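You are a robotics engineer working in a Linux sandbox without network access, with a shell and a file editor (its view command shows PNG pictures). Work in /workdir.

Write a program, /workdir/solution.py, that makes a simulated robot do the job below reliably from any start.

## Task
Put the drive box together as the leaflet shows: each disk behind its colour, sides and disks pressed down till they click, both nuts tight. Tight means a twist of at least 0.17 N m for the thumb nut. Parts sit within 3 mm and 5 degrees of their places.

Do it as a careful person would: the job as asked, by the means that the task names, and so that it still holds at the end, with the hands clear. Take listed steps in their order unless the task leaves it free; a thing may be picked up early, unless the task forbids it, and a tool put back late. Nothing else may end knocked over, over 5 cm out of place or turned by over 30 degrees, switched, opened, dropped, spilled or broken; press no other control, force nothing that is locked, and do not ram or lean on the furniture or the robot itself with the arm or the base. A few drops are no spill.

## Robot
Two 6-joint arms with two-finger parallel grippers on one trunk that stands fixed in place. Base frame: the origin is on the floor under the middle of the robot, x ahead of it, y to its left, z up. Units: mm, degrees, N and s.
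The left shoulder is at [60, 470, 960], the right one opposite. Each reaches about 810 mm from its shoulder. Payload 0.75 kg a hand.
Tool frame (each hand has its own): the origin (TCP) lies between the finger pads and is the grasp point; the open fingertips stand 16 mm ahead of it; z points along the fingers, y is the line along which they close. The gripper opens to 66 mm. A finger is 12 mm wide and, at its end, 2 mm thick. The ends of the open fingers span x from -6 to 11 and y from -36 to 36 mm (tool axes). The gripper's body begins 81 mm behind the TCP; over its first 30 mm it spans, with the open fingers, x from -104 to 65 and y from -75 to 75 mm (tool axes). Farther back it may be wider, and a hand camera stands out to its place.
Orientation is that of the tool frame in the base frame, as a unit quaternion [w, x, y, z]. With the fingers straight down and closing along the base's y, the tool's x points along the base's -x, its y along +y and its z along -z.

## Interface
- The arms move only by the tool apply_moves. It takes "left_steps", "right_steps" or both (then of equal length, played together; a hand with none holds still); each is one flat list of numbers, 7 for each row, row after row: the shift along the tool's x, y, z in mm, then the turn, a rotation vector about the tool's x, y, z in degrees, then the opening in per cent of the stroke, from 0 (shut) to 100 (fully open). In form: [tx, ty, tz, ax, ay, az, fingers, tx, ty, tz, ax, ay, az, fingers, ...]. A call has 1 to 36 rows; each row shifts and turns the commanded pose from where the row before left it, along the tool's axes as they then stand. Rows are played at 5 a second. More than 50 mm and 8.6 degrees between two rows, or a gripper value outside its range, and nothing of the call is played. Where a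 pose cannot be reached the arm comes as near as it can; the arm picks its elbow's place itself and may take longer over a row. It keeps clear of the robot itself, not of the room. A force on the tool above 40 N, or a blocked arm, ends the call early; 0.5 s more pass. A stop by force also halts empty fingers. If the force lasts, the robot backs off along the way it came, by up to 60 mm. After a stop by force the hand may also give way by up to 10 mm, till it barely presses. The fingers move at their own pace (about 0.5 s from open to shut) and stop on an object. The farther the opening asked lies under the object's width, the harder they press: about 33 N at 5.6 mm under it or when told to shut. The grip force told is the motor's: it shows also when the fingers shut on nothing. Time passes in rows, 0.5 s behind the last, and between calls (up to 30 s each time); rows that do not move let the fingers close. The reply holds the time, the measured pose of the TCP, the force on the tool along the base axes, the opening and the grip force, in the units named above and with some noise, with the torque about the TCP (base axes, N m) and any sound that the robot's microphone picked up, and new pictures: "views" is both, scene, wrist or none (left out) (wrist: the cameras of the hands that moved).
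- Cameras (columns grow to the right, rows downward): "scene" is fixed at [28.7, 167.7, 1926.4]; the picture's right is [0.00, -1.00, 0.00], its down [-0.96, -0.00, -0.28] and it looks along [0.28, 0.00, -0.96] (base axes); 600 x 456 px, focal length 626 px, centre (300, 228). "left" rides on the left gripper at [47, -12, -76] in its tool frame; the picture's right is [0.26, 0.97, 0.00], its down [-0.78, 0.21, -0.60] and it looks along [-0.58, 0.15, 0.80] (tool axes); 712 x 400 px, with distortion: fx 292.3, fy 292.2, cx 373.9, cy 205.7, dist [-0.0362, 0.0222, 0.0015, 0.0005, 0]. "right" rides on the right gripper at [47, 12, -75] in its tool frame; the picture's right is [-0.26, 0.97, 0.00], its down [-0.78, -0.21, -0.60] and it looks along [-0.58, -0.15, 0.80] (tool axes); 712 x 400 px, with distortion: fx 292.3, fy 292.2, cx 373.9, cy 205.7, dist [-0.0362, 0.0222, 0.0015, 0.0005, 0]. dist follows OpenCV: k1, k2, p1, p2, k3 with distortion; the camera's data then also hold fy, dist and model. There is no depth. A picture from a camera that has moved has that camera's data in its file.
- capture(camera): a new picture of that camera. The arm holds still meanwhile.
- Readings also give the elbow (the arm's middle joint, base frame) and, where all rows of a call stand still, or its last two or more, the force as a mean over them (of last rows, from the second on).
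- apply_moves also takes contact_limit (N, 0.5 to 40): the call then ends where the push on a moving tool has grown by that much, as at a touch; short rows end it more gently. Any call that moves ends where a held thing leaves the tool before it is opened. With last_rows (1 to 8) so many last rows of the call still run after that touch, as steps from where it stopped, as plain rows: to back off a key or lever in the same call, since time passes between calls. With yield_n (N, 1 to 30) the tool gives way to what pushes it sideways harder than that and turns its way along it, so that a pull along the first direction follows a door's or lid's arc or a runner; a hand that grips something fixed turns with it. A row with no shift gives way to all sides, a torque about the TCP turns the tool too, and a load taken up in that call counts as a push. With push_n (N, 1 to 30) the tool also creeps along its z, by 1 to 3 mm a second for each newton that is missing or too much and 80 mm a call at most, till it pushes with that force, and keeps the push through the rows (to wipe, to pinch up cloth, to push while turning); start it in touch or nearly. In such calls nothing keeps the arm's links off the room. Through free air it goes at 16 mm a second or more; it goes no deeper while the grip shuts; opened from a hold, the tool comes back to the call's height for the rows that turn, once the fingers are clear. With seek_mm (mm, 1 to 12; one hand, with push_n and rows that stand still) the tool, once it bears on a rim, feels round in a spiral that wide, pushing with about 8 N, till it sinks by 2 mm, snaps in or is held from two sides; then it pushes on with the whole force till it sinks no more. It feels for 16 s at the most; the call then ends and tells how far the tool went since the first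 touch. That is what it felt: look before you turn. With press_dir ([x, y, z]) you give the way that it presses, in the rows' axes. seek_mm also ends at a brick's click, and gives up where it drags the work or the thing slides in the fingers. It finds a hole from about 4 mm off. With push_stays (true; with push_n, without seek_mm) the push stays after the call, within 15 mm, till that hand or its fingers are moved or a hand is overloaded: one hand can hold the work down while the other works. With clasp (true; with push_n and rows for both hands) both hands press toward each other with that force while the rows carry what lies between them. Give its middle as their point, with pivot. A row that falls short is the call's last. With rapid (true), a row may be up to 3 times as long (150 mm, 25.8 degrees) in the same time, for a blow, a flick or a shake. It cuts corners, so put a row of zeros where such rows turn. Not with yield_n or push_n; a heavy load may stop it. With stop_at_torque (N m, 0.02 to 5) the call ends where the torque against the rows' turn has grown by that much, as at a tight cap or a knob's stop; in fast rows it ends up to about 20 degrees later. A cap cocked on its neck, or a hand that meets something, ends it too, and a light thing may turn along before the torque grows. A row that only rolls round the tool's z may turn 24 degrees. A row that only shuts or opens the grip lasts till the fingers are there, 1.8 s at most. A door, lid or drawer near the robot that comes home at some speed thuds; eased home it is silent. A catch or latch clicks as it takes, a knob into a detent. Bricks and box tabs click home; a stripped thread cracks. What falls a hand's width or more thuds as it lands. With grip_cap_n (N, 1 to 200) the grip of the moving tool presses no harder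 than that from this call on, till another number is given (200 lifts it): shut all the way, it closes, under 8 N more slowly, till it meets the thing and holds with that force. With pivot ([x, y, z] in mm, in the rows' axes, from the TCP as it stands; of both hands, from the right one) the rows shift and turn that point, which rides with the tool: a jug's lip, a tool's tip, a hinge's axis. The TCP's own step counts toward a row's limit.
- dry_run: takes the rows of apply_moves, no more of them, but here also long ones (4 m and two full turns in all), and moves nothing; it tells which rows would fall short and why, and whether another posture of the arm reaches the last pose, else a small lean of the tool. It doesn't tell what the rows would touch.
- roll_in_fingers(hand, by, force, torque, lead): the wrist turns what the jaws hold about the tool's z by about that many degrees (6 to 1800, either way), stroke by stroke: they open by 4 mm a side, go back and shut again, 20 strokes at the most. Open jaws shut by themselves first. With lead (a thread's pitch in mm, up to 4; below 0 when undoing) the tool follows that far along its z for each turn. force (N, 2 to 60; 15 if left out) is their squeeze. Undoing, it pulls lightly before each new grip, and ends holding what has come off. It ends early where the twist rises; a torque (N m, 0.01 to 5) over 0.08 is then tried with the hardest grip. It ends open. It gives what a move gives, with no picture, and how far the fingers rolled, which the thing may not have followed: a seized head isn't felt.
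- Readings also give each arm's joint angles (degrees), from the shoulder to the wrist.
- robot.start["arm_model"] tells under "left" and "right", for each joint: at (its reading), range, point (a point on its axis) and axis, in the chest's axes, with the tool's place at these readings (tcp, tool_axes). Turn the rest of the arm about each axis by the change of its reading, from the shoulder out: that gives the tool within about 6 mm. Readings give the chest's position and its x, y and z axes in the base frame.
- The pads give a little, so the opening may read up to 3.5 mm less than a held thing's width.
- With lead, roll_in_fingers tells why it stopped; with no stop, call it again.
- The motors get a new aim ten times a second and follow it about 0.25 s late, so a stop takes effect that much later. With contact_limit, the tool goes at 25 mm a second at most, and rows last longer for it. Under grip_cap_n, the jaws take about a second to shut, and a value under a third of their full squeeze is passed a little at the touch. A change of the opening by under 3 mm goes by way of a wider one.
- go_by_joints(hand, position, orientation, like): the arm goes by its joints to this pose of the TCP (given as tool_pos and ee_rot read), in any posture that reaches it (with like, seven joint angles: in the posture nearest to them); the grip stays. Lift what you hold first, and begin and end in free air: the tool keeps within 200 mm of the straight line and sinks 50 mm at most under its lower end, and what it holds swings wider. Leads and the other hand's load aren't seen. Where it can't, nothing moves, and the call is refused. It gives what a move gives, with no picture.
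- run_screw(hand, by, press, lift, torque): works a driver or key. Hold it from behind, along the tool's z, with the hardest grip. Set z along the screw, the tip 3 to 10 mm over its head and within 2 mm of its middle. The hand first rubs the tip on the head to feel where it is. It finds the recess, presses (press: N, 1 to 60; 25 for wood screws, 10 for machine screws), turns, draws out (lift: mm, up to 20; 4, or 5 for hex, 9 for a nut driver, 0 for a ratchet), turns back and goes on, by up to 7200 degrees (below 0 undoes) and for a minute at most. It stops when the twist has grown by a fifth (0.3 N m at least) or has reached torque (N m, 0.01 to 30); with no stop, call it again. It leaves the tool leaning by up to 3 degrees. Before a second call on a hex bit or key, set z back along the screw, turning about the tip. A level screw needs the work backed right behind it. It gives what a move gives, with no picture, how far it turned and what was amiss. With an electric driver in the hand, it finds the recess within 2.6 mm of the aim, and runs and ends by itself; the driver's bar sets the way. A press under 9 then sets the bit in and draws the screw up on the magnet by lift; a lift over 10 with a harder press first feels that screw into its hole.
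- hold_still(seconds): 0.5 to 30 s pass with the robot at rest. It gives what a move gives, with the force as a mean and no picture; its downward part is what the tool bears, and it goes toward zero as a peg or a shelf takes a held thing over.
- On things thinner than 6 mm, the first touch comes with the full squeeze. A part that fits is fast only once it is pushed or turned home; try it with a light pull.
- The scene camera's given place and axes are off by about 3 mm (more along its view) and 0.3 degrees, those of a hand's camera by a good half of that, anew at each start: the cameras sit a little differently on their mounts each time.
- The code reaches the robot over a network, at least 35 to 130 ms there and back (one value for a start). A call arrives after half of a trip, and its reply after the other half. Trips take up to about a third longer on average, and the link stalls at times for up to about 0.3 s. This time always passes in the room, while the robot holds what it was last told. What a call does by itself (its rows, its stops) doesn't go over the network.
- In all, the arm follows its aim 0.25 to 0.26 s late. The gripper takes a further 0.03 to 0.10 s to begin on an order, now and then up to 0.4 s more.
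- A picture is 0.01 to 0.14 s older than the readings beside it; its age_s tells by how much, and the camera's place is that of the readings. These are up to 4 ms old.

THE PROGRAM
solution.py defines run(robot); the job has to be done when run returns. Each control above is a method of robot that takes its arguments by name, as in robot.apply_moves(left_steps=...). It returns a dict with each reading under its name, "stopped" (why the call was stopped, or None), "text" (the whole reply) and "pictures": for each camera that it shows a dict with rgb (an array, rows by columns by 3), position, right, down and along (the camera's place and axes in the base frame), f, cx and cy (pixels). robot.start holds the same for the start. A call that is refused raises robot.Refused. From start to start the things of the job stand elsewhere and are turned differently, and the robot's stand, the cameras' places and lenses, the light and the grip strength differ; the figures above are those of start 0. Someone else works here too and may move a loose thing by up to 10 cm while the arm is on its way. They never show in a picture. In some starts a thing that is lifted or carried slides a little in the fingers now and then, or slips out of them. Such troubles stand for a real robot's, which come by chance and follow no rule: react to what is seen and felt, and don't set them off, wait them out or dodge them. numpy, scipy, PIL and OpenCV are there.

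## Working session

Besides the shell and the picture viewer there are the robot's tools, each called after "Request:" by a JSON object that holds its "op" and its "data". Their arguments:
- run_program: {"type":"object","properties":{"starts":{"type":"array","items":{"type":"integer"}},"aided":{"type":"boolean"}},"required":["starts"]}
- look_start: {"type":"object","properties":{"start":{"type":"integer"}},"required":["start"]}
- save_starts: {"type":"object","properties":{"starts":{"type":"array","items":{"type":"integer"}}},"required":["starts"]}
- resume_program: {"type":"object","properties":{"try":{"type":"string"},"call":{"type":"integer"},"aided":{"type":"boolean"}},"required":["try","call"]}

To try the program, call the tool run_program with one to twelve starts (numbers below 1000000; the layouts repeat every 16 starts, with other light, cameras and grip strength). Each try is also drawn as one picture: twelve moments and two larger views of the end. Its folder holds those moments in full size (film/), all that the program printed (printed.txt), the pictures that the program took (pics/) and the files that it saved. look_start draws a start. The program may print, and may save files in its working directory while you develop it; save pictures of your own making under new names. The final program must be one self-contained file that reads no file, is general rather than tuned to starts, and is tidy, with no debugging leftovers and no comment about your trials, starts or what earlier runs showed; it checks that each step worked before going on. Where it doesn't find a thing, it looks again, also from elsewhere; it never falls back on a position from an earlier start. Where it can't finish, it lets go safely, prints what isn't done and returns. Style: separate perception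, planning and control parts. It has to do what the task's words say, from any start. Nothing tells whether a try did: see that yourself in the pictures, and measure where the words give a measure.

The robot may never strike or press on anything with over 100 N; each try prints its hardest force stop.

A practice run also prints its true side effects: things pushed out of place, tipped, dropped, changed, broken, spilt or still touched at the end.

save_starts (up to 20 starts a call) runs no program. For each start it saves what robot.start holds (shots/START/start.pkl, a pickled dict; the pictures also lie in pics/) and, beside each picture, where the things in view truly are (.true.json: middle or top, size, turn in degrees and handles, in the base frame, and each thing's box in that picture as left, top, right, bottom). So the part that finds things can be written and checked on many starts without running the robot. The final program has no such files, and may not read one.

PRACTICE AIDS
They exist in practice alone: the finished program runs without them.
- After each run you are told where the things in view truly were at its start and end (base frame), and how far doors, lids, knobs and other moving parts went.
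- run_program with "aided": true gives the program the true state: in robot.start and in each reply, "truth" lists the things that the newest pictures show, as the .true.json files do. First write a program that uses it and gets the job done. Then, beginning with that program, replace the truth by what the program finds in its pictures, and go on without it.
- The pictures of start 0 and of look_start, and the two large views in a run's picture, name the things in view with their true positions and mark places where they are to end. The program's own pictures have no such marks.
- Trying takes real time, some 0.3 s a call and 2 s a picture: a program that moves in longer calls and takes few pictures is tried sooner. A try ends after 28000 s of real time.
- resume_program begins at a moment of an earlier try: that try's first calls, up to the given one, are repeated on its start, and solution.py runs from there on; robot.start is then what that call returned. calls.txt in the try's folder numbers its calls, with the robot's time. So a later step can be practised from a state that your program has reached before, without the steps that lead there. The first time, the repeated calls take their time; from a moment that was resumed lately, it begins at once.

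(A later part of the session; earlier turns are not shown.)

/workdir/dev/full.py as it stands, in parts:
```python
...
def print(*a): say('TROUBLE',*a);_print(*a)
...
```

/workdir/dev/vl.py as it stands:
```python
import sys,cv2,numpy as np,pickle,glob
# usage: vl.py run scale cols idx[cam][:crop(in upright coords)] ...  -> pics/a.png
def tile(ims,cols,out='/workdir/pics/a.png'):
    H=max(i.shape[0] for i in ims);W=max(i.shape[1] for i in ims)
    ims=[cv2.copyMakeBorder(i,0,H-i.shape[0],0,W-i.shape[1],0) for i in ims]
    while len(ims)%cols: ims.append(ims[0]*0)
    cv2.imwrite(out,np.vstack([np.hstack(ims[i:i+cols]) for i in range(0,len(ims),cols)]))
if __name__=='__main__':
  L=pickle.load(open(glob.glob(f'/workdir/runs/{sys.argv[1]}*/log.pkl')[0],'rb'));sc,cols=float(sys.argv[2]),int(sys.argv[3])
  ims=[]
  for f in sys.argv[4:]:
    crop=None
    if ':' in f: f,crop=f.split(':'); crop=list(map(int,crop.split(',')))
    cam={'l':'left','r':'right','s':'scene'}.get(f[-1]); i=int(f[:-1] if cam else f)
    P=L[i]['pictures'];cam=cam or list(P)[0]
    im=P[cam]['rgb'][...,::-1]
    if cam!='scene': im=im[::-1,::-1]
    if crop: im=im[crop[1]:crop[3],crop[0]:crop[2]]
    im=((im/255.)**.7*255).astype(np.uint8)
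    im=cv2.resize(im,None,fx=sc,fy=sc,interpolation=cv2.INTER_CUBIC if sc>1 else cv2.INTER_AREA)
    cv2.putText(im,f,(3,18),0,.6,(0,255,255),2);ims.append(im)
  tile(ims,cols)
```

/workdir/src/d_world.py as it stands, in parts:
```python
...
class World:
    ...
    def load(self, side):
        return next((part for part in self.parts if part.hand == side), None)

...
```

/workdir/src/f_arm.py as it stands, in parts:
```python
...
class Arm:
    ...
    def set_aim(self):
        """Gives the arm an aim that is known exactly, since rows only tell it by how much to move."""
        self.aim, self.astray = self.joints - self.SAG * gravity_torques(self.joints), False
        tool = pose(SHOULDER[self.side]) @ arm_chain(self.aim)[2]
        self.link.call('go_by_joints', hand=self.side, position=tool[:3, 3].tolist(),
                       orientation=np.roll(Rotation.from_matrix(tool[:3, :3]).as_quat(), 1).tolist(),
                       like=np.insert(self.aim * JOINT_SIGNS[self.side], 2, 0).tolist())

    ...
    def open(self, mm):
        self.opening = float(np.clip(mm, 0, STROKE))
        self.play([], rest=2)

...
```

```bash
cd /workdir && cat src/g_skills.py
```

```text
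# =====================================================================================================
# Control, part 2: getting about and looking
# =====================================================================================================

LOOKOUTS = [(0, 330, 0), (-120, 330, 0), (100, 400, 0), (-130, 120, 0), (100, 0, 0), (-130, -40, 0), (0, -250, 0),
            (-130, -330, 0), (-130, -200, 0)]


class Scout:
    """Moves both arms through free air, and looks with their cameras."""

    def __init__(self, robot):
        self.world = World()
        self.planner = Planner(self.world)
        self.link = Link(robot, self.world)
        self.arms = {side: Arm(self.link, side) for side in SIDES}

    def travel(self, arm, joints):
        """Takes an arm to these joint readings by a free way. The other arm makes way if it is idle."""
        other, width = self.arms[OTHER[arm.side]], max(arm.width, arm.opening)
        room, empty = Room(self.world, arm.side), Room(self.world, arm.side, alone=True)
        way = room.route(arm.joints, joints, width)
        crowded = not way or room.clearance(joints, width) < min(18, empty.clearance(joints, width))
        if crowded and not self.world.load(other.side) and not self.is_parked(other):
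            self.take_way(other, Room(self.world, other.side).route(other.joints, parked(other.side), STROKE))
            way = Room(self.world, arm.side).route(arm.joints, joints, width)
        self.take_way(arm, way)

    @staticmethod
    def take_way(arm, way):
        if not way:
            raise Trouble(f'there is no free way for the {arm.side} arm')
        for stop in way:
            arm.swing(stop, rest=3 * (stop is way[-1]))
        arm.learn()

    @staticmethod
    def is_parked(arm):
        return np.abs(arm.joints - parked(arm.side)).max() < 5

    def park(self, *arms):
        for arm in arms or self.arms.values():
            if not self.is_parked(arm):
                self.travel(arm, parked(arm.side))

    def look(self, arm):
        return self.world.see(arm.side, self.link.picture(arm.side))

    def take_viewpoint(self, arm, *wish, avoid=()):
        """Brings a hand's camera near to a wished view. Tells whether it could."""
        arm.opening = STROKE
        for joints in itertools.islice(self.planner.viewpoints(arm.side, *wish, avoid), 4):
            if Room(self.world, arm.side).route(arm.joints, joints, STROKE):
                self.travel(arm, joints)
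                return True
        return False

    def sights(self, target, distance, angles=((0, 0),)):
        """Looks at a point with the nearer free hand, from each of these angles (swing and pitch)."""
        side = self.planner.nearer_hand(target)
        arm = self.arms[OTHER[side] if self.world.load(side) else side]
        self.park(self.arms[OTHER[arm.side]])
        for swing, pitch in angles:
            if self.take_viewpoint(arm, target, distance, self.planner.bearing(arm.side, target) + swing, pitch):
                yield self.look(arm)

    def get_ready(self):
        """Finds the board, and calibrates both arms by it."""
        for arm in self.arms.values():
            arm.set_aim()
            arm.swing(parked(arm.side), rest=2)
        if not any(self.world.find_board(self.link.picture('scene')) for _ in range(3)):
            raise Trouble('the job board is not to be seen')
        for side, wishes in CALIBRATION_VIEWS.items():
            self.park(self.arms[OTHER[side]])
            scores = []
            for wish in wishes:
                if self.take_viewpoint(self.arms[side], *wish):
                    picture = self.link.picture(side)
                    self.world.see_fingers(side, picture)
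                    scores.append(self.world.see(side, picture).score)
            if np.count_nonzero(scores) < 2:
                raise Trouble(f'the {side} hand does not see the job board')

    def find_box(self):
        """Finds the box anew, since it may have been pushed along the board."""
        outside = [part for part in self.world.things(but=self.world.base) if not part.hand and not part.in_box]
        before = self.world.calibration.board()
        for part in outside:
            part.landmark = False
        self.world.calibration.doubt_board(6)
        sights = list(self.sights((0, 0, 60), 280, ((0, 25), (35, 10))))
        for part in outside:
            part.put(inv(self.world.calibration.board()) @ before @ part.pose, spread((1, 1, 0.1), (0.03, 0.03, 0.3)))
        for sight in sights:
            self.world.measure(self.world.board, sight)
        self.world.board.landmark = not self.world.of_kind('lid')[0].in_box

    def read_colours(self, read, target, angles):
        if not any(read(sight) for sight in self.sights(target, 220, angles)):
            raise Trouble('the colours cannot be told apart')

    def find(self, part):
        """Finds a part that no hand holds."""
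        last = part.pose
        places = [place for place in (self.world.rack(part), part.seat) if last is not None and place is not None]
        for place in sorted(places, key=lambda place: gap(place, last)[0]):
            if gap(place, last)[0] < 150 and self.find_at(part, place):
                return
        part.put(None, part.doubt)
        if part.kind not in ('backplane', 'lid', 'nut') or not self.find_loose(part):
            raise Trouble(f'the {part.name} is nowhere that it could be taken from')

    def find_at(self, part, place):
        part.put(place, spread((0.5, 0.5, 3), 1) if part.kind == 'nut' else spread((1.5, 1.5, 3), 3))
        return any(self.world.measure(part, sight) > 0.6
                   for sight in self.sights(apply(place, part.top), 200, ((0, 20), (30, 35))))

    def find_loose(self, part):
        """Looks from close by where the scene camera seems to show a part, and then all over the place."""
        twins = [other for other in self.world.of_kind(part.kind) if other is not part and not other.in_box]
        for twin in twins:
            twin.put(None, twin.doubt)
        self.park()
        guesses = self.world.guesses(part, self.world.overview(self.link.picture('scene')))
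        targets = [place[:3, 3] for likeness, place in guesses[:4] if likeness > 1.0]
        for target in targets + LOOKOUTS[::1 if part.kind == 'lid' else -1]:
            for sight in self.sights(target, 260 if part.kind == 'lid' else 180):
                if self.world.spot(part, sight):
                    for twin in twins:
                        self.world.spot(twin, sight)
                    return True
        return False


# =====================================================================================================
# Control, part 3: handling the parts
# =====================================================================================================

SEARCH = [(0, 0), (0, 0), (0.5, 0.3), (-0.5, -0.3), (0, 0), (0.3, -0.6), (-0.3, 0.6), (0, 0),
          (1, 0), (-1, 0), (0, 1), (0, -1)]
PUSHES = (5, 10, 16, 22, 27)
GRASP_TOLERANCE = (1, 1, 1.5, 1, 1, 1)
SEATED = 2.0
SNUG, TIGHT, FIRM = 0.1, 0.23, 0.28  # twists as read, in N m; the last joint's friction adds about 0.04
MOST_TURNS, NUT_PUSH = 12, 6.0


class Spanner:
    """A hand that works round a nut on its stud, and leans on it lightly so that the box stays put."""

    def __init__(self, arm, nut, grip, yaw):
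        self.arm, self.nut, self.grip, self.yaw = arm, nut, grip, yaw
        self.snug, self.borne = False, 0.0

    def tool(self, yaw, lift=0.0):
        return pose(self.nut.pose[:3, 3] + (0, 0, lift), rot(z=yaw)) @ self.grip.tool

    def turn_to(self, yaw, **options):
        yaws = np.linspace(self.yaw, yaw, int(abs(yaw - self.yaw) / 8) + 2)[1:]
        self.arm.follow([self.arm.joints_at(self.tool(each)) for each in yaws], slop=0.6, **options)
        self.yaw = yaw

    def grip_at(self, yaw):
        """Swings back with open fingers, looks where the nut is, and shuts on it."""
        arm, nut = self.arm, self.nut
        self.turn_to(yaw, rest=2)
        nut.doubt = spread((2, 2, 0.2), 0.1)
        arm.world.measure(nut, arm.world.glance(arm.side, arm.link.picture(arm.side)))
        arm.settle(self.tool(yaw), (0.9, 0.9, 1.5, 1.5, 1.5, 3), tries=3)
        arm.shut_on(nut, self.grip)

    def run_to(self, yaw):
        """Turns the nut clockwise to this yaw, or till it gets snug."""
        start, middle = self.yaw, (self.yaw + yaw) / 2
        try:
            self.turn_to(yaw, push=NUT_PUSH, stop_at_torque=SNUG)
            self.snug = self.arm.twist() > SNUG + 0.04
        except Trouble:
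            if 'torque' not in str(self.arm.link.reply['stopped']):
                raise
            self.snug, self.yaw = True, middle + wrap(heading(self.arm.tool @ inv(self.grip.tool)) - middle)
        sunk = min(THREAD_PITCH * (start - self.yaw) / 360, self.nut.pose[2, 3] - self.nut.seat[2, 3])
        self.nut.pose = shift(z=-sunk) @ self.nut.pose

    def stroke(self, last):
        """Turns the gripped nut toward this yaw, by small steps once it is snug. Tells whether it has got tight."""
        twists = []
        while self.yaw > last and len(twists) < 25:
            if not self.snug:
                self.run_to(last)
                twists = []
                continue
            self.turn_to(self.yaw - 3, push=NUT_PUSH)
            twists.append(self.arm.twist())
            twist = sum(twists[-4:]) / 4
            self.borne, self.snug = max(self.borne, twist), len(twists) < 7 or twist > SNUG
            if self.borne > (FIRM if len(twists) < 20 else TIGHT):
                return True
        return False


class Fitter(Scout):
    """Takes parts up and puts them into the box."""

    def close_on(self, arm, part, grip):
        """Shuts the fingers on a part and notes how it sits in them."""
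        place = self.world.place(part)
        arm.shut_on(part, grip)
        x, _, z, _, swing, _ = to_step(inv(arm.tool @ pose(PAD)) @ place @ grip.tool @ pose(PAD))
        held = pose(PAD) @ from_step([x, 0, z, 0, swing, 0]) @ pose(-PAD) @ inv(grip.tool)
        part.put(held, seen_as(pose(-PAD) @ held, spread((0.5, 0.3, 0.5), (1, 0.5, 0.7))), arm.side)

    def take(self, part, side, grip):
        arm = self.arms[side]
        part.put(self.planner.taking(side, part, grip), part.doubt + spread(1, 1))
        arm.opening = STROKE
        self.travel(arm, arm.joints_at(part.pose @ grip.tool @ STAND_OFF))
        if self.world.measure(part, self.look(arm)) < World.GOOD_FIT:
            raise Trouble(f'the {part.name} is not where it was')
        arm.opening = grip.width + WIDE_GAP
        goal = part.pose @ grip.tool
        arm.glide(goal @ shift(z=-28))
        arm.learn()
        arm.glide(goal, 30)
        arm.settle(goal, GRASP_TOLERANCE)
        self.close_on(arm, part, grip)
        arm.glide(shift(z=LIFT) @ goal, 30)
        arm.learn()

    def set_down(self, part):
        """Puts a held part into its rack or onto the board."""
        arm, place = self.arms[part.hand], self.planner.resting_place(part)
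        tool = place @ inv(part.pose)
        self.travel(arm, arm.joints_at(shift(z=LIFT) @ tool))
        self.inspect(part)
        arm.glide(place @ inv(part.pose), 25)
        self.let_go(part, place, WIDE_GAP, LIFT)

    def let_go(self, part, place, room, rise):
        arm = self.arms[part.hand]
        away = shift(z=rise) @ place @ inv(part.pose)
        arm.open(arm.width + room)
        part.put(place, spread((0.7, 0.7, 0.5), 1))
        arm.glide(away, 40)

    def hand_over(self, part):
        """Passes a part to the other hand."""
        giver, taker = self.arms[part.hand], self.arms[OTHER[part.hand]]
        grips = beside(inv(part.pose), self.planner.taking_over(taker.side, part))
        place = self.planner.meeting(part, grips[0][1]) if grips else None
        if place is None:
            raise Trouble(f'the {part.name} cannot be handed over')
        grip = grips[0][1]
        self.travel(giver, giver.joints_at(place @ inv(part.pose)))
        taker.opening = STROKE
        self.travel(taker, taker.joints_at(self.world.place(part) @ grip.tool @ ASIDE[taker.side]))
        self.inspect(part)
        part.doubt = part.doubt + spread(1.5, 0.7)
        if self.world.measure(part, self.look(taker)) < World.GOOD_FIT:
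            raise Trouble(f'the {taker.side} hand does not see the {part.name}')
        goal = self.world.place(part) @ grip.tool
        taker.opening = grip.width + WIDE_GAP
        taker.glide(goal, 35)
        taker.settle(goal, GRASP_TOLERANCE)
        try:
            self.close_on(taker, part, grip)
        finally:
            free = self.arms[OTHER[part.hand]]
            free.open(grip.width + WIDE_GAP + 6)
            free.glide(free.tool @ ASIDE[free.side])

    def inspect(self, part, watcher=None):
        """Measures how a part sits in the fingers, by that hand's camera and by the watching hand's."""
        arm = self.arms[part.hand]
        down = np.r_[-arm.tool[2, :3] * (1, 0, 1), 0, 0, 0]
        slide = spread((1.2, 0.05, 1.2), (0.2, 3, 0.2)) + 4 ** 2 * np.outer(down, down)
        part.doubt = part.doubt + seen_as(pose(-PAD) @ part.pose, slide)
        sights = [self.look(each) for each in (watcher, arm) if each]
        return max(self.world.measure(part, sight) for sight in sights)

    def height(self, part):
        return (inv(part.seat) @ self.world.place(part))[2, 3]

    def fetch(self, part):
        """Takes a part up; if no hand could put it in from there, it is first moved to a handier place."""
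        if part.pose is None:
            self.find(part)
        if part.kind == 'nut':
            stud = part.seat[:3, 3]
            part.seat = pose(stud, rot(z=self.planner.bearing(self.planner.nearer_hand(stud), stud)))
        plan = self.planner.first_grip(part)
        if not plan:
            self.take(part, *self.planner.any_grip(part))
            self.set_down(part)
            plan = self.planner.first_grip(part)
        if not plan:
            raise Trouble(f'the {part.name} cannot be brought to its seat')
        self.take(part, *plan)

    def regrip(self, part):
        """Passes a part from hand to hand till one can put it in. Tells how far over its seat that one must let go."""
        for _ in range(5):
            drop = self.planner.drop(part.hand, part, inv(part.pose), self.arms[part.hand].width + 1)
            if drop < np.inf:
                return drop
            self.hand_over(part)
        raise Trouble(f'no grip on the {part.name} lets a hand put it in')

    def enter(self, part, watcher):
        """Gets the foot of a held part into its slot, or onto its studs."""
        arm = self.arms[part.hand]
        depth, enough, play = {'lid': (13, 10, 0.5), 'nut': (5, 2.5, 0.35)}.get(
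            part.kind, (min(part.rim, 8), min(part.rim, 8) / 2, 0.5))
        for count, (x, y) in enumerate(SEARCH):
            arm.glide(over_seat(part, part.rim + (10 if count == 0 else 4)), 30)
            arm.learn()
            if count % 4 == 0 or part.kind in ('lid', 'nut'):
                self.inspect(part, watcher)
            hover = shift(x, y) @ over_seat(part, part.rim + 3)
            arm.glide(hover, 20)
            arm.settle(hover, (play, play, 1.6, 0.6, 0.6, 2 if part.kind == 'nut' else 0.3), part.pose[:3, 3], 7)
            arm.glide(shift(z=-3 - depth) @ hover, 12, rest=3)
            if self.height(part) < part.rim - enough:
                return
        raise Trouble(f'the {part.name} does not go in')

    def put_in(self, part):
        """Lowers a held part into its seat and lets go. Tells whether it was felt to be down."""
        drop = self.regrip(part)
        arm, watcher = self.arms[part.hand], self.arms[OTHER[part.hand]]
        self.travel(arm, raised(arm.joints_at(over_seat(part, part.rim + HOVER)), 22))
        view = apply(part.seat, (0, 0, part.rim + 15)), 280, 50 if arm.side == 'left' else -70, 30
        if part.kind == 'nut':
            view = view[0], 220, view[2], 48
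        way_in = self.world.calibration.bodies(arm.side, arm.joints_at(over_seat(part, 0)), STROKE)
        self.take_viewpoint(watcher, *view, avoid=way_in)
        self.inspect(part, watcher)
        clicks = self.link.clicks
        self.enter(part, watcher)
        if part.rim > 20:
            arm.glide(over_seat(part, part.rim - 30), 30)
            arm.glide(over_seat(part, max(drop, 6)), 40)
        if part.kind == 'nut':
            self.let_go(part, shift(z=self.height(part)) @ part.seat, WIDE_GAP, 35)
            return False
        arm.glide(over_seat(part, drop), 15)
        if part.latches and not drop:
            self.push_home(arm, over_seat(part, 0), clicks, PUSHES)
        down = self.height(part) < SEATED
        self.let_go(part, part.seat, NARROW_GAP + 1, drop + 35)
        return down

    def push_home(self, arm, tool, clicks, pushes):
        """Pushes ever harder till one more latch has clicked. Tells how far over this pose the tool stayed."""
        for newtons in pushes:
            if self.link.clicks <= clicks:
                arm.push(tool, newtons)
        height = -arm.miss(tool, FINGERTIP)[2]
        arm.push(tool, 0)
        return height

    def press(self, part):
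        """Presses a part down with the shut fingertips, and checks by their height that it is in its seat."""
        side, tool = self.planner.pressing(part)
        arm = self.arms[side]
        arm.opening = 0
        self.travel(arm, arm.joints_at(shift(z=30) @ tool))
        arm.glide(shift(z=11) @ tool, 30)
        arm.settle(shift(z=11) @ tool, (1, 1, 2, 2, 2, 2))
        height = self.push_home(arm, tool, self.link.clicks, PUSHES if part.latches else PUSHES[:1])
        arm.glide(shift(z=40) @ tool)
        if height > SEATED + 1:
            raise Trouble(f'the {part.name} stays {height:.0f} mm over its seat')

    def latch_all(self):
        """Presses the sides and disks in the box, the latest first, till each is known to have clicked."""
        parts = [part for part in self.world.parts if part.latches and part.in_box]
        for part in parts[::-1]:
            if self.link.clicks < len(parts):
                self.press(part)
        if self.link.clicks < len(parts):
            print('A click was not heard, though all sides and disks have been pressed down.')
        self.link.clicks = len(parts)

    def screw_down(self, nut):
        """Turns a nut down its stud, stroke by stroke, till it is tight."""
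        side, grip, first, last = self.planner.turning(nut)
        arm, middle = self.arms[side], (first + last) / 2
        spanner = Spanner(arm, nut, grip, middle)
        self.park(self.arms[OTHER[side]])
        arm.opening = grip.width + WIDE_GAP
        self.travel(arm, arm.joints_at(spanner.tool(middle, 25)))
        arm.glide(spanner.tool(middle), 30)
        for _ in range(int(360 * MOST_TURNS / (first - last))):
            spanner.grip_at(first)
            tight = spanner.stroke(last)
            arm.open(grip.width + WIDE_GAP)
            if tight:
                print(f'The {nut.name} has borne a twist read as {spanner.borne:.2f} N m.')
                spanner.turn_to(middle)
                arm.glide(spanner.tool(middle, 35), 40)
                arm.set_aim()
                nut.put(nut.seat, spread(0.3, 0.5))
                return
        raise Trouble(f'the {nut.name} does not get tight')

    def install(self, part):
        """Brings a part from wherever it is to its seat, and makes sure that it is fast there."""
        if not part.hand and not part.in_box:
            self.fetch(part)
        down = self.put_in(part) if part.hand else False
        if part.kind == 'nut':
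            self.screw_down(part)
            self.find_box()
        elif not part.latches and not down:
            self.press(part)
        if part.kind not in ('lid', 'nut'):
            self.latch_all()
        for arm in self.arms.values():
            if not self.is_parked(arm):
                arm.open(STROKE)
                self.world.measure(part, self.look(arm))
        part.landmark = True

    def get_clear(self):
        """After a mishap: notes whether a hand has lost its load, and lifts the hands out of the work."""
        for arm in self.arms.values():
            part = self.world.load(arm.side)
            if part:
                arm.open(0)
            if part and arm.width < 0.5:
                part.put(self.world.place(part), part.doubt)
            elif not part:
                arm.open(arm.width + NARROW_GAP)
            if part and part.hand and gap(self.world.place(part), shift(z=self.height(part)) @ part.seat)[0] < 15:
                arm.glide(shift(z=max(part.rim + HOVER - self.height(part), 0)) @ arm.tool, 30)
            elif not self.is_parked(arm) and arm.tool[2, 3] < LID_TOP + LIFT:
                arm.swing(raised(arm.joints, LIFT), rest=2)
            if arm.astray:
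                arm.set_aim()
```

```bash
cd /workdir && cat dev/mk.sh dev/ed.py dev/rec.py dev/full.py dev/tr.sh; ls dev runs | head -150
```

```text
cd /workdir; cat src/[a-z]_*.py dev/rec.py dev/$1.py > solution.py; python3 -m py_compile solution.py
def sub(f,a,b):
    f='/workdir/'+f;s=open(f).read(); assert s.count(a)==1,(f,a,s.count(a)); open(f,'w').write(s.replace(a,b))
def cut(f,a,z,b):
    """replace from a up to (not including) z; z=None: to the end"""
    f='/workdir/'+f;s=open(f).read(); assert s.count(a)==1,(f,a,s.count(a)); i=s.index(a); j=s.index(z,i+1) if z else len(s); open(f,'w').write(s[:i]+b+s[j:])


import pickle,time,os,traceback
np.set_printoptions(precision=2,suppress=True,linewidth=200)
LOG=[];ARMS={}
_call=Link.call
def _rec(self,name,**a):
    r=_call(self,name,**a);d=dict(r);d['call']=name;d['args']={k:v for k,v in a.items() if 'steps' not in k};LOG.append(d);return r
Link.call=_rec
_play=Arm.play
def _p(self,aims,rest=0,**o):
    r=_play(self,aims,rest,**o);LOG[-1].update(side=self.side,aim=self.aim.copy(),q=self.joints.copy(),sense=self.sense.copy(),tool=self.tool,tag=TAG[0]);return r
Arm.play=_p
TAG=['']
FITS=[];VERB=[True]
def say(*a):
    s=' '.join(str(x) for x in a).replace(', ',' ');open('trace.txt','a').write(f'[{len(LOG)-1+BASE[0]}] '+s+'\n')
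BASE=[0]
_fit=Fit.__init__
def _f(self,view,group,frame,cov,hiders=()):
    _fit(self,view,group,frame,cov,hiders)
    if self.count>=12: FITS.append(dict(call=view.call,cam=view.cam,n=len(group),points=apply(self.frame@inv(self._last),self.outline.points),found=self.found,score=self.score,frame=self.frame))
Fit.__init__=_f
_ref=Fit._refine
def _r(self,*a): self._last=self.frame;_ref(self,*a)
Fit._refine=_r
_view=View.__init__
def _v(self,p):
    _view(self,p);self.call,self.cam=next(((i+BASE[0],c) for i in range(len(LOG)-1,-1,-1) for c,x in LOG[i].get('pictures',{}).items() if x is p),(-1,''))
View.__init__=_v
_see=World.see
def _s(self,side,*a,**k):
    T=self.tool(side);S=_see(self,side,*a,**k);say('see',side,round(S.score,2),to_step(inv(T)@self.tool(side))[:3].round(1).tolist());return S
World.see=_s
_BT=[np.eye(4)]
def BT(sight):
    for t in LOG[sight.view.call-BASE[0]].get('truth',[]):
        if t['name']=='drive box base': _BT[0]=pose((*t['centre'][:2],752),rot(z=wrap(t['yaw']+90,180)))
    return _BT[0]
_meas=World.measure
def _m(self,part,sight,*a,**k):
    T=part.pose;r=_meas(self,part,sight,*a,**k)
    try:
        est=apply(BT(sight)@self.place(part),(part.shape.low*(1,1,0)+part.shape.high)/2)
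        tr=sorted([(np.round(t['centre']-est,1).tolist(),t['tilt']) for t in LOG[sight.view.call-BASE[0]].get('truth',[]) if part.name.split()[-1 if 'nut' in part.name else 0] in t['name'] and 'job' not in t['name']],key=lambda t:np.linalg.norm(t[0]))
        say('measure',part.name,sight.camera[0],sight.view.call,round(r,2),FITS[-1]['found'].size,'step',to_step(inv(T)@part.pose).round(1).tolist(),'off',to_step(inv(part.seat)@self.place(part)).round(1).tolist(),*tr[:1])
    except Exception as e: say('dbg',repr(e))
    return r
World.measure=_m
_call2=Link.call
def _c(self,name,**a):
    r=_call2(self,name,**a)
    if r.get('heard'): say('SOUND',r['heard'])
    if r['stopped']: say('STOPPED',r['stopped'])
    if 'out of reach' in r['text']: say('REACH')
    for s in SIDES:
        if s+'_steps' in a:
            held=[p for p in self.world.parts if p.hand==s];T=self.world.tool(s)
            say(' mv',s[0],*([to_step(inv(p.seat)@self.world.place(p)).round(1).tolist() for p in held] or ['tip',apply(T,FINGERTIP).round(1).tolist()]),'w',r[s+'_width'],'F',np.round(r[s+'_contact_force']).astype(int).tolist(),'Mz',r[s+'_moment'][2],'tw',round(float(np.dot(r[s+'_moment'],T[:3,2])/T[2,2]),2),'g',r[s+'_grip_force'])
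    return r
Link.call=_c
def checkpoint(c,name):
    r=c.link.robot;rep=c.link.reply;c.link.robot=c.link.reply=None
    st=dict(call=len(LOG)-1+BASE[0],cal=c.world.calibration.__dict__,clicks=c.link.clicks,parts={p.name:{k:v for k,v in p.__dict__.items() if k!='shape'} for p in c.world.parts},arms={s:{k:v for k,v in a.__dict__.items() if k not in('link','world')} for s,a in c.arms.items()})
    c.link.robot=r;c.link.reply=rep;pickle.dump(st,open(f'cp_{st["call"]}.pkl','wb'));say('CHECKPOINT',name,max(l.get('time_s',0) for l in LOG),c.world.calibration.state[:4])
def restore(c,path):
    st=pickle.load(open(path,'rb'));BASE[0]=st['call'];c.world.calibration.__dict__.update(st['cal'])
    c.link.clicks=st.get('clicks',6);c.world.parts[2].shape=panel_shape(1,'white',DISK_COLOURS)
    for p,(n,d) in zip(c.world.parts,st['parts'].items()):
        p.__dict__.update({k:v for k,v in d.items() if k in('pose','doubt','hand','landmark','name','rack') or k=='seat' and p.kind=='nut'})
        if p.kind=='disk': p.shape=disk_shape(n.split()[0])
    for s,d in st['arms'].items(): c.arms[s].__dict__.update(d)
def finish():
    for l in LOG:
        for p in l.get('pictures',{}).values(): p['png']=cv2.imencode('.png',np.asarray(p.pop('rgb'),np.uint8))[1]
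    pickle.dump([{}]*BASE[0]+LOG,open('log.pkl','wb'));pickle.dump(FITS,open('fits.pkl','wb'))

_run=run;_iwr=install_with_retries;_print=print
def print(*a): say('TROUBLE',*a);_print(*a)
def install_with_retries(c,p):
    _iwr(c,p);checkpoint(c,p.name+' in')
def run(robot):
    LOG.append(dict(robot.start))
    try: _run(robot)
    except Exception: traceback.print_exc()
    finally: finish()
# tr.sh run from to
awk -F'[][]' -v a=$2 -v b=$3 '$2>=a && $2<=b' /workdir/runs/$1/trace.txt | sed 's/ Mz [-0-9.]*//; s/  mv//; s/ tw .*//; s/measure //; s/-0\.0/0/g; s/\.0\([] ]\)/\1/g' | cut -c1-140
dev:
P.pkl
all.py
ba.py
cams005.pkl
dbg.py
e1.py
e10.py
e2.py
e3.py
e4.py
e5.py
e6.py
e7.py
e8.py
e9.py
ed.py
ent.py
exlib.py
full.py
kin.py
mask.pkl
mk.sh
mock.py
nut.py
pmodel.py
rec.py
src_v1
sum.py
tr.sh
tune.py
v.py
vf.py
vl.py

runs:
002_start7
003_start0
004_start11
005_start1
006_start1
007_start16
007_start2
007_start5
008_start2
009_start2
010_start0
010_start3
010_start5
010_start6
010_start8
011_start0
011_start3
011_start5
011_start8
012_start0
013_start0
014_start0
015_start0
016_start0
017_start0
018_start101
018_start102
018_start104
018_start105
018_start107
018_start108
018_start109
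018_start98
```

View /workdir/start0/pics/000_scene.png

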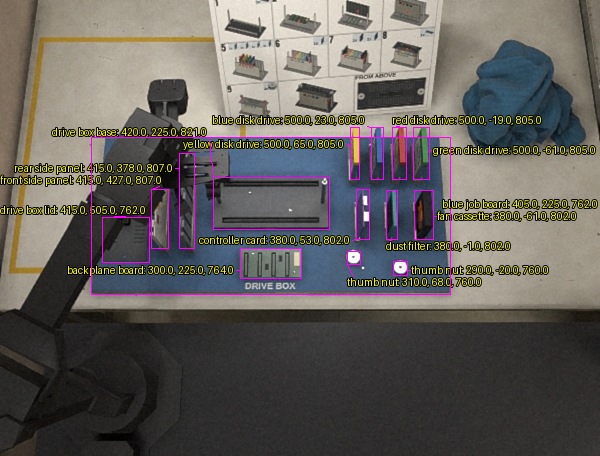

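```bash
cd /workdir && ls runs/018_start109 runs/018_start109/pics; cat runs/018_start109/printed.txt; cat dev/all.py dev/dbg.py dev/vf.py dev/sum.py dev/ent.py
```

```text
runs/018_start109:
calls.txt
film
film.png
fits.pkl
log.pkl
pics
printed.txt
solution.py
trace.txt

runs/018_start109/pics:
000_left.json
000_left.png
000_right.json
000_right.png
000_scene.json
000_scene.png
006_scene.json
006_scene.png
007_scene.json
007_scene.png
008_scene.json
008_scene.png
Stopped: the job board is not to be seen.
Not done: backplane, rear panel, front panel, disk, disk, disk, disk, controller, filter, fan, lid, left nut, right nut
import glob
for f in sorted(glob.glob('/workdir/src/[a-z]_*.py'))+['/workdir/dev/dbg.py']: exec(compile(open(f).read(),f,'exec'))
import pickle,glob,sys,time
sys.path.insert(0,'/workdir/dev')
from vl import tile
import numpy as np,cv2
np.set_printoptions(precision=2,suppress=True,linewidth=200)
def folder(run): return sorted(glob.glob(f'/workdir/runs/{run}*'),key=len)[0]
class Pic(dict):
    def __missing__(s,k):
        if k=='rgb': return cv2.imdecode(s['png'],1)
        raise KeyError(k)
def load(run):
    L=pickle.load(open(folder(run)+'/log.pkl','rb'))
    for l in L:
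        for c,p in l.get('pictures',{}).items(): l['pictures'][c]=Pic(p)
    return L
def overlay(view,sets,sc=2,flip=True,label='',crop=None):
    im=((view.rgb[...,::-1]/255.)**.7*255).astype(np.uint8)
    im=cv2.resize(im,None,fx=sc,fy=sc,interpolation=cv2.INTER_CUBIC)
    for pts,found,*col in sets:
        px=(view.pixels(pts)+.5)*sc-.5
        for (u,v),f in zip(px,np.broadcast_to(found,len(px))):
            if abs(u)<1e4 and abs(v)<1e4: cv2.circle(im,(int(u*16),int(v*16)),12 if sc>1.4 else 6,(col[0] if col else (0,255,0)) if f else (0,0,255),-1,cv2.LINE_AA,4)
    if flip: im=im[::-1,::-1].copy()
    if crop: im=im[int(crop[1]*sc):int(crop[3]*sc),int(crop[0]*sc):int(crop[2]*sc)].copy()
    cv2.putText(im,label,(3,18),0,.6,(0,255,255),2)
    return im
def plot(series,title='',size=(500,260)):
    """series: list of (x,y)"""
    im=np.full((size[1],size[0],3),255,np.uint8);X=np.concatenate([s[0] for s in series]);Y=np.concatenate([s[1] for s in series])
    cols=[(0,0,0),(0,0,255),(0,160,0),(255,0,0),(0,160,220),(200,0,200),(160,160,0),(120,120,120)]
    f=lambda x,y:np.c_[40+(np.array(x)-X.min())/(np.ptp(X)+1e-9)*(size[0]-50),size[1]-15-(np.array(y)-Y.min())/(np.ptp(Y)+1e-9)*(size[1]-35)].astype(np.int32)
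    for y in np.linspace(Y.min(),Y.max(),5):
        p=f([X.min()],[y])[0];cv2.line(im,(40,p[1]),(size[0],p[1]),(220,220,220));cv2.putText(im,'%.2f'%y,(0,p[1]+4),0,.35,(0,0,0))
    for (x,y),c in zip(series,cols*9):
        P=f(x,y);cv2.polylines(im,[P],False,c,1,cv2.LINE_AA)
        for p in P: cv2.circle(im,tuple(p),2,c,-1)
    cv2.putText(im,title+'  x %.1f..%.1f'%(X.min(),X.max()),(45,12),0,.4,(0,0,0));return im
# vf.py run scale cols call[:crop] ... ; prefix call with r for raw (no overlay)
exec(open('/workdir/dev/all.py').read())
L=load(sys.argv[1]);F=pickle.load(open(folder(sys.argv[1])+'/fits.pkl','rb'));ims=[]
for f in sys.argv[4:]:
    crop=None
    if ':' in f: f,crop=f.split(':');crop=list(map(int,crop.split(',')))
    raw=f[0]=='r';i=int(f.lstrip('r'));cam=list(L[i]['pictures'])[0];v=View(L[i]['pictures'][cam])
    fs=[x for x in F if x['call']==i and not raw]
    ims.append(overlay(v,[(x['points'],x['found'],(0,255,0) if k==0 else (255,255,0)) for k,x in enumerate(fs)],float(sys.argv[2]),cam!='scene',f'{i} {cam} '+' '.join('%.2f'%x['score'] for x in fs),crop))
tile(ims,int(sys.argv[3]))
# sum.py run-prefix: compact overview of traces
import glob,sys,re
for d in sorted(glob.glob(f'/workdir/runs/{sys.argv[1]}*')):
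    out=[];sc=[];se=[];ev=[]
    for l in open(d+'/trace.txt'):
        w=l.split()
        if len(w)<2: continue
        if w[1]=='measure': sc.append(float(re.search(r' [lrs] \d+ ([\d.]+)',l)[1]))
        elif w[1]=='see': se.append(float(w[3]))
        elif w[1] in('SOUND','STOPPED','REACH','TROUBLE','NOTE'): ev.append(w[0]+' '.join(w[1+(w[1]=='SOUND'):])[:90].replace("['",'').replace("']",''))
        elif w[1]=='CHECKPOINT':
            out.append(f"{w[2][:5]}{w[0]} m{min(sc,default=1):.2f} see0:{se.count(0)}/{len(se)} {' '.join(ev)}");sc=[];se=[];ev=[]
    print(d.split('/')[-1],' | '.join(out),'END',' '.join(ev))
# ent.py prefix: entries (hover -> first descent)
import glob,sys,re
import numpy as np
for d in sorted(glob.glob(f'/workdir/runs/{sys.argv[1]}*')):
    out=[];prev=None;k=0;n=0
    for l in open(d+'/trace.txt'):
        if 'CHECKPOINT' in l: k+=1;out.append('|');prev=None;n=0
        m=re.match(r'\[(\d+)\]  mv . \[(.*?)\] w ([\d.]+) F \[(.*?)\]',l)
        if not m or k>12: continue
        s=np.array(m[2].split(),float);rim=[5,8,8,101,101,101,101,102,102,102,13,10,10][k]
        if abs(s[:2]).max()<6 and rim<s[2]<rim+7: n+=1
        if prev is not None and abs(prev[:2]).max()<4 and rim+.5<prev[2]<rim+7 and s[2]<rim+.5 and s[2]<prev[2]-2:
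            out.append(f'{n}:{s[0]:.0f},{s[1]:.0f},{s[2]-rim:.0f}f{m[4].split()[2]}'.replace('-0','0'));n=0
        prev=s
    print(d.split('start')[-1],' '.join(out))
```

```bash
cd /workdir && python3 dev/vf.py 018_start109 1.6 2 r6 6
```

```text
(no output)
```

View /workdir/pics/a.png

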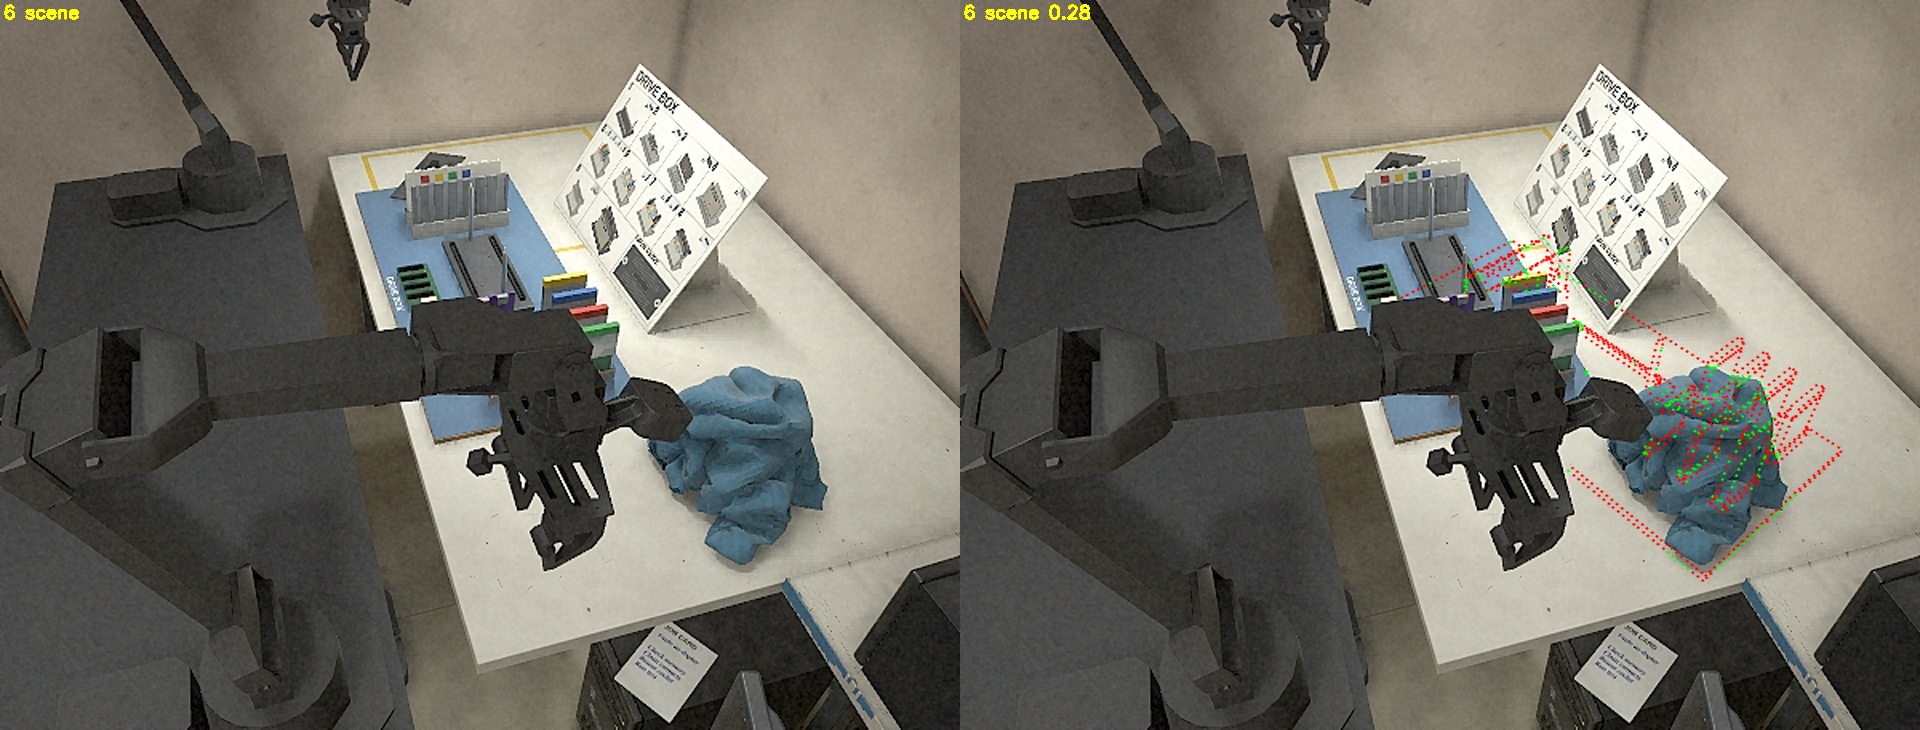

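Request:
{"op": "save_starts", "data": {"starts": [200,201,202,203,204,205,206,207,208,209,210,211,212,213,214,215,216,217,218,219]}}

```text
shots/200: start.pkl, pics/000_scene.true.json, pics/000_right.true.json, pics/000_left.true.json
shots/201: start.pkl, pics/000_scene.true.json, pics/000_right.true.json, pics/000_left.true.json
shots/202: start.pkl, pics/000_scene.true.json, pics/000_right.true.json, pics/000_left.true.json
shots/203: start.pkl, pics/000_scene.true.json, pics/000_right.true.json, pics/000_left.true.json
shots/204: start.pkl, pics/000_scene.true.json, pics/000_right.true.json, pics/000_left.true.json
shots/205: start.pkl, pics/000_scene.true.json, pics/000_right.true.json, pics/000_left.true.json
shots/206: start.pkl, pics/000_scene.true.json, pics/000_right.true.json, pics/000_left.true.json
shots/207: start.pkl, pics/000_scene.true.json, pics/000_right.true.json, pics/000_left.true.json
shots/208: start.pkl, pics/000_scene.true.json, pics/000_right.true.json, pics/000_left.true.json
shots/209: start.pkl, pics/000_scene.true.json, pics/000_right.true.json, pics/000_left.true.json
shots/210: start.pkl, pics/000_scene.true.json, pics/000_right.true.json, pics/000_left.true.json
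shots/211: start.pkl, pics/000_scene.true.json, pics/000_right.true.json, pics/000_left.true.json
shots/212: start.pkl, pics/000_scene.true.json, pics/000_right.true.json, pics/000_left.true.json
shots/213: start.pkl, pics/000_scene.true.json, pics/000_right.true.json, pics/000_left.true.json
shots/214: start.pkl, pics/000_scene.true.json, pics/000_right.true.json, pics/000_left.true.json
shots/215: start.pkl, pics/000_scene.true.json, pics/000_right.true.json, pics/000_left.true.json
shots/216: start.pkl, pics/000_scene.true.json, pics/000_right.true.json, pics/000_left.true.json
shots/217: start.pkl, pics/000_scene.true.json, pics/000_right.true.json, pics/000_left.true.json
shots/218: start.pkl, pics/000_scene.true.json, pics/000_right.true.json, pics/000_left.true.json
shots/219: start.pkl, pics/000_scene.true.json, pics/000_right.true.json, pics/000_left.true.json
```

Request:
{"op": "save_starts", "data": {"starts": [220,221,222,223,224,225,226,227,228,229,230,231,232,233,234,235,236,237,238,239]}}

```text
shots/220: start.pkl, pics/000_scene.true.json, pics/000_right.true.json, pics/000_left.true.json
shots/221: start.pkl, pics/000_scene.true.json, pics/000_right.true.json, pics/000_left.true.json
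shots/222: start.pkl, pics/000_scene.true.json, pics/000_right.true.json, pics/000_left.true.json
shots/223: start.pkl, pics/000_scene.true.json, pics/000_right.true.json, pics/000_left.true.json
shots/224: start.pkl, pics/000_scene.true.json, pics/000_right.true.json, pics/000_left.true.json
shots/225: start.pkl, pics/000_scene.true.json, pics/000_right.true.json, pics/000_left.true.json
shots/226: start.pkl, pics/000_scene.true.json, pics/000_right.true.json, pics/000_left.true.json
shots/227: start.pkl, pics/000_scene.true.json, pics/000_right.true.json, pics/000_left.true.json
shots/228: start.pkl, pics/000_scene.true.json, pics/000_right.true.json, pics/000_left.true.json
shots/229: start.pkl, pics/000_scene.true.json, pics/000_right.true.json, pics/000_left.true.json
shots/230: start.pkl, pics/000_scene.true.json, pics/000_right.true.json, pics/000_left.true.json
shots/231: start.pkl, pics/000_scene.true.json, pics/000_right.true.json, pics/000_left.true.json
shots/232: start.pkl, pics/000_scene.true.json, pics/000_right.true.json, pics/000_left.true.json
shots/233: start.pkl, pics/000_scene.true.json, pics/000_right.true.json, pics/000_left.true.json
shots/234: start.pkl, pics/000_scene.true.json, pics/000_right.true.json, pics/000_left.true.json
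shots/235: start.pkl, pics/000_scene.true.json, pics/000_right.true.json, pics/000_left.true.json
shots/236: start.pkl, pics/000_scene.true.json, pics/000_right.true.json, pics/000_left.true.json
shots/237: start.pkl, pics/000_scene.true.json, pics/000_right.true.json, pics/000_left.true.json
shots/238: start.pkl, pics/000_scene.true.json, pics/000_right.true.json, pics/000_left.true.json
shots/239: start.pkl, pics/000_scene.true.json, pics/000_right.true.json, pics/000_left.true.json
```

```bash
cd /workdir && cat dev/vl.py | head -20; cat > t11.py <<'E'
exec(open('dev/all.py').read())
import json
ims=[]
for s in range(200,240):
    st=pickle.load(open(f'shots/{s}/start.pkl','rb'));p=st['pictures']['scene']
    T=json.load(open(f'shots/{s}/pics/000_scene.true.json'));T=T if isinstance(T,list) else T.get('things',T)
    b=[t for t in T if t['name']=='drive box base']
    print(s,s%16,np.round(p['position']).astype(int),int(p['f']),[(t['centre'],t['yaw']) for t in b],np.round(st['left_tool_pos']).astype(int),np.round(st['right_tool_pos']).astype(int),st['chest position'])
    im=cv2.resize(np.asarray(p['rgb'],np.uint8)[...,::-1],(240,182),interpolation=cv2.INTER_AREA);cv2.putText(im,str(s),(3,14),0,.5,(0,255,255),1);ims.append(im)
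tile(ims,8)
E
python3 t11.py
```

```text
import sys,cv2,numpy as np,pickle,glob
# usage: vl.py run scale cols idx[cam][:crop(in upright coords)] ...  -> pics/a.png
def tile(ims,cols,out='/workdir/pics/a.png'):
    H=max(i.shape[0] for i in ims);W=max(i.shape[1] for i in ims)
    ims=[cv2.copyMakeBorder(i,0,H-i.shape[0],0,W-i.shape[1],0) for i in ims]
    while len(ims)%cols: ims.append(ims[0]*0)
    cv2.imwrite(out,np.vstack([np.hstack(ims[i:i+cols]) for i in range(0,len(ims),cols)]))
if __name__=='__main__':
  L=pickle.load(open(glob.glob(f'/workdir/runs/{sys.argv[1]}*/log.pkl')[0],'rb'));sc,cols=float(sys.argv[2]),int(sys.argv[3])
  ims=[]
  for f in sys.argv[4:]:
    crop=None
    if ':' in f: f,crop=f.split(':'); crop=list(map(int,crop.split(',')))
    cam={'l':'left','r':'right','s':'scene'}.get(f[-1]); i=int(f[:-1] if cam else f)
    P=L[i]['pictures'];cam=cam or list(P)[0]
    im=P[cam]['rgb'][...,::-1]
    if cam!='scene': im=im[::-1,::-1]
    if crop: im=im[crop[1]:crop[3],crop[0]:crop[2]]
    im=((im/255.)**.7*255).astype(np.uint8)
    im=cv2.resize(im,None,fx=sc,fy=sc,interpolation=cv2.INTER_CUBIC if sc>1 else cv2.INTER_AREA)
200 8 [ 195   83 2040] 626 [([520.0, 175.0, 821.0], -90.0)] [ 348  231 1050] [ 362 -670 1033] [0.1, 0.1, 960.0]
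201 9 [  89 -610 1834] 626 [([470.0, 175.0, 821.0], -90.0)] [ 363  286 1046] [ 366 -662  979] [-0.2, -0.1, 959.8]
202 10 [-400 -474 1598] 626 [([470.0, 125.0, 821.0], -90.0)] [ 327  132 1031] [ 343  -84 1041] [-0.0, 0.1, 960.0]
203 11 [-382 -432 1740] 626 [([370.0, 125.0, 821.0], -90.0)] [ 320  151 1010] [ 331 -121 1029] [-0.2, 0.0, 960.0]
204 12 [ -75 -321 1908] 626 [([420.0, 225.0, 821.0], -90.0)] [ 360  366 1050] [ 286  -41 1055] [-0.1, 0.2, 959.9]
205 13 [-152 -634 1673] 502 [([470.0, 225.0, 821.0], -90.0)] [ 403  371 1050] [ 386 -629 1049] [-0.2, -0.0, 960.0]
206 14 [ 274 -435 1530] 538 [([470.0, 125.0, 821.0], -90.0)] [ 327  134 1010] [ 335 -109 1008] [0.0, -0.1, 960.0]
207 15 [  68 -310 1585] 601 [([470.0, 125.0, 821.0], -90.0)] [ 363  206 1033] [ 342  -86 1015] [0.3, -0.1, 959.9]
208 0 [ -138 -1096  2319] 626 [([420.0, 225.0, 821.0], -90.0)] [ 350  301 1063] [ 390 -616  957] [-0.0, -0.1, 960.1]
209 1 [  56  412 2060] 626 [([420.0, 125.0, 821.0], -90.0)] [ 376  180 1002] [ 276  -84 1077] [0.1, 0.1, 960.3]
210 2 [ 177 -506 1405] 534 [([470.0, 125.0, 821.0], -90.0)] [ 388  244 1024] [ 277  -79 1089] [-0.0, -0.3, 959.9]
211 3 [ 102 -344 1570] 591 [([470.0, 125.0, 821.0], -90.0)] [ 368  198 1020] [ 336 -107 1012] [-0.0, -0.1, 959.9]
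212 4 [-106 -154 1566] 578 [([470.0, 125.0, 821.0], -90.0)] [ 353  224 1080] [ 329 -126 1000] [0.1, -0.0, 960.1]
213 5 [ 218 -754 1849] 626 [([520.0, 125.0, 821.0], -90.0)] [ 361  210 1006] [ 420 -763 1010] [0.2, 0.0, 960.0]
214 6 [-117 -415 1948] 626 [([420.0, 125.0, 821.0], -90.0)] [ 347  232 1046] [ 341  -87 1028] [0.0, -0.0, 960.1]
215 7 [ 139  251 1720] 493 [([470.0, 125.0, 821.0], -90.0)] [378 175 994] [ 335 -111 1023] [-0.0, -0.1, 960.0]
216 8 [ 251 -678 1829] 626 [([520.0, 175.0, 821.0], -90.0)] [ 308  173 1060] [ 362 -670 1016] [-0.1, 0.0, 960.0]
217 9 [-260 -496 2240] 626 [([470.0, 175.0, 821.0], -90.0)] [ 339  244 1054] [ 346  -65 1023] [-0.2, -0.1, 960.1]
218 10 [-150 -359 1892] 626 [([470.0, 125.0, 821.0], -90.0)] [ 300  188 1093] [ 326 -136  996] [0.1, -0.1, 959.9]
219 11 [  59 -364 1563] 579 [([370.0, 125.0, 821.0], -90.0)] [ 401  262 1032] [341 -87 967] [0.1, -0.1, 960.0]
220 12 [-397 -500 1512] 626 [([420.0, 225.0, 821.0], -90.0)] [ 405  385 1053] [ 288  -15 1048] [0.1, 0.0, 959.9]
221 13 [ -12 -918 2000] 626 [([470.0, 225.0, 821.0], -90.0)] [ 344  238 1064] [ 385 -628  988] [-0.0, 0.1, 960.2]
222 14 [ 167 -480 1932] 626 [([470.0, 125.0, 821.0], -90.0)] [ 319  152 1060] [ 343  -80 1013] [-0.1, 0.1, 960.1]
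223 15 [  30 -753 1802] 478 [([470.0, 125.0, 821.0], -90.0)] [ 315  160 1074] [ 425 -758  952] [-0.1, 0.0, 960.2]
224 0 [-111 -639 1678] 525 [([420.0, 225.0, 821.0], -90.0)] [ 351  328 1012] [ 390 -616  957] [-0.0, 0.1, 959.8]
225 1 [  24  388 2056] 626 [([420.0, 125.0, 821.0], -90.0)] [ 316  157 1067] [ 343  -81 1015] [-0.0, 0.0, 960.0]
226 2 [   1  374 2101] 626 [([470.0, 125.0, 821.0], -90.0)] [385 159 968] [ 325 -138 1008] [0.1, -0.1, 960.2]
227 3 [ 214  221 1793] 524 [([470.0, 125.0, 821.0], -90.0)] [ 363  206 1017] [ 330 -124 1044] [-0.0, -0.1, 959.9]
228 4 [-258 -424 1766] 626 [([470.0, 125.0, 821.0], -90.0)] [ 306  177 1067] [ 322 -143 1019] [-0.0, -0.1, 960.0]
229 5 [   6 -792 1660] 468 [([520.0, 125.0, 821.0], -90.0)] [ 313  166 1062] [ 342 -698 1019] [0.1, 0.0, 960.2]
230 6 [-223 -446 1256] 626 [([420.0, 125.0, 821.0], -90.0)] [ 357  216 1021] [ 270 -103 1064] [0.2, -0.0, 960.0]
231 7 [ 176  371 2076] 626 [([470.0, 125.0, 821.0], -90.0)] [ 379  232 1029] [ 332 -117 1003] [0.0, -0.1, 960.0]
232 8 [ 221 -829 1684] 626 [([520.0, 175.0, 821.0], -90.0)] [ 336  250 1094] [ 362 -669  992] [0.1, 0.0, 959.9]
233 9 [  -5 -475 1855] 626 [([470.0, 175.0, 821.0], -90.0)] [ 344  238 1082] [ 341  -88 1042] [-0.1, 0.1, 960.1]
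234 10 [-158 -627 1724] 626 [([470.0, 125.0, 821.0], -90.0)] [ 318  154 1053] [ 340 -697  966] [-0.0, -0.1, 959.9]
235 11 [-115 -339 1494] 588 [([370.0, 125.0, 821.0], -90.0)] [ 376  182 1001] [ 268 -109 1080] [-0.0, -0.1, 960.1]
236 12 [ -92 -250 1470] 626 [([420.0, 225.0, 821.0], -90.0)] [ 400  391 1015] [ 349  -51 1024] [-0.1, -0.1, 960.0]
237 13 [-116 -652 1683] 535 [([470.0, 225.0, 821.0], -90.0)] [ 414  292 1059] [ 385 -628  988] [0.0, 0.1, 960.1]
238 14 [ 153 -327 1595] 599 [([470.0, 125.0, 821.0], -90.0)] [ 316  158 1096] [ 395 -131  967] [-0.1, 0.0, 959.8]
239 15 [ -87 -438 1882] 626 [([470.0, 125.0, 821.0], -90.0)] [ 363  206 1008] [ 334 -114 1044] [0.1, -0.0, 960.0]
```

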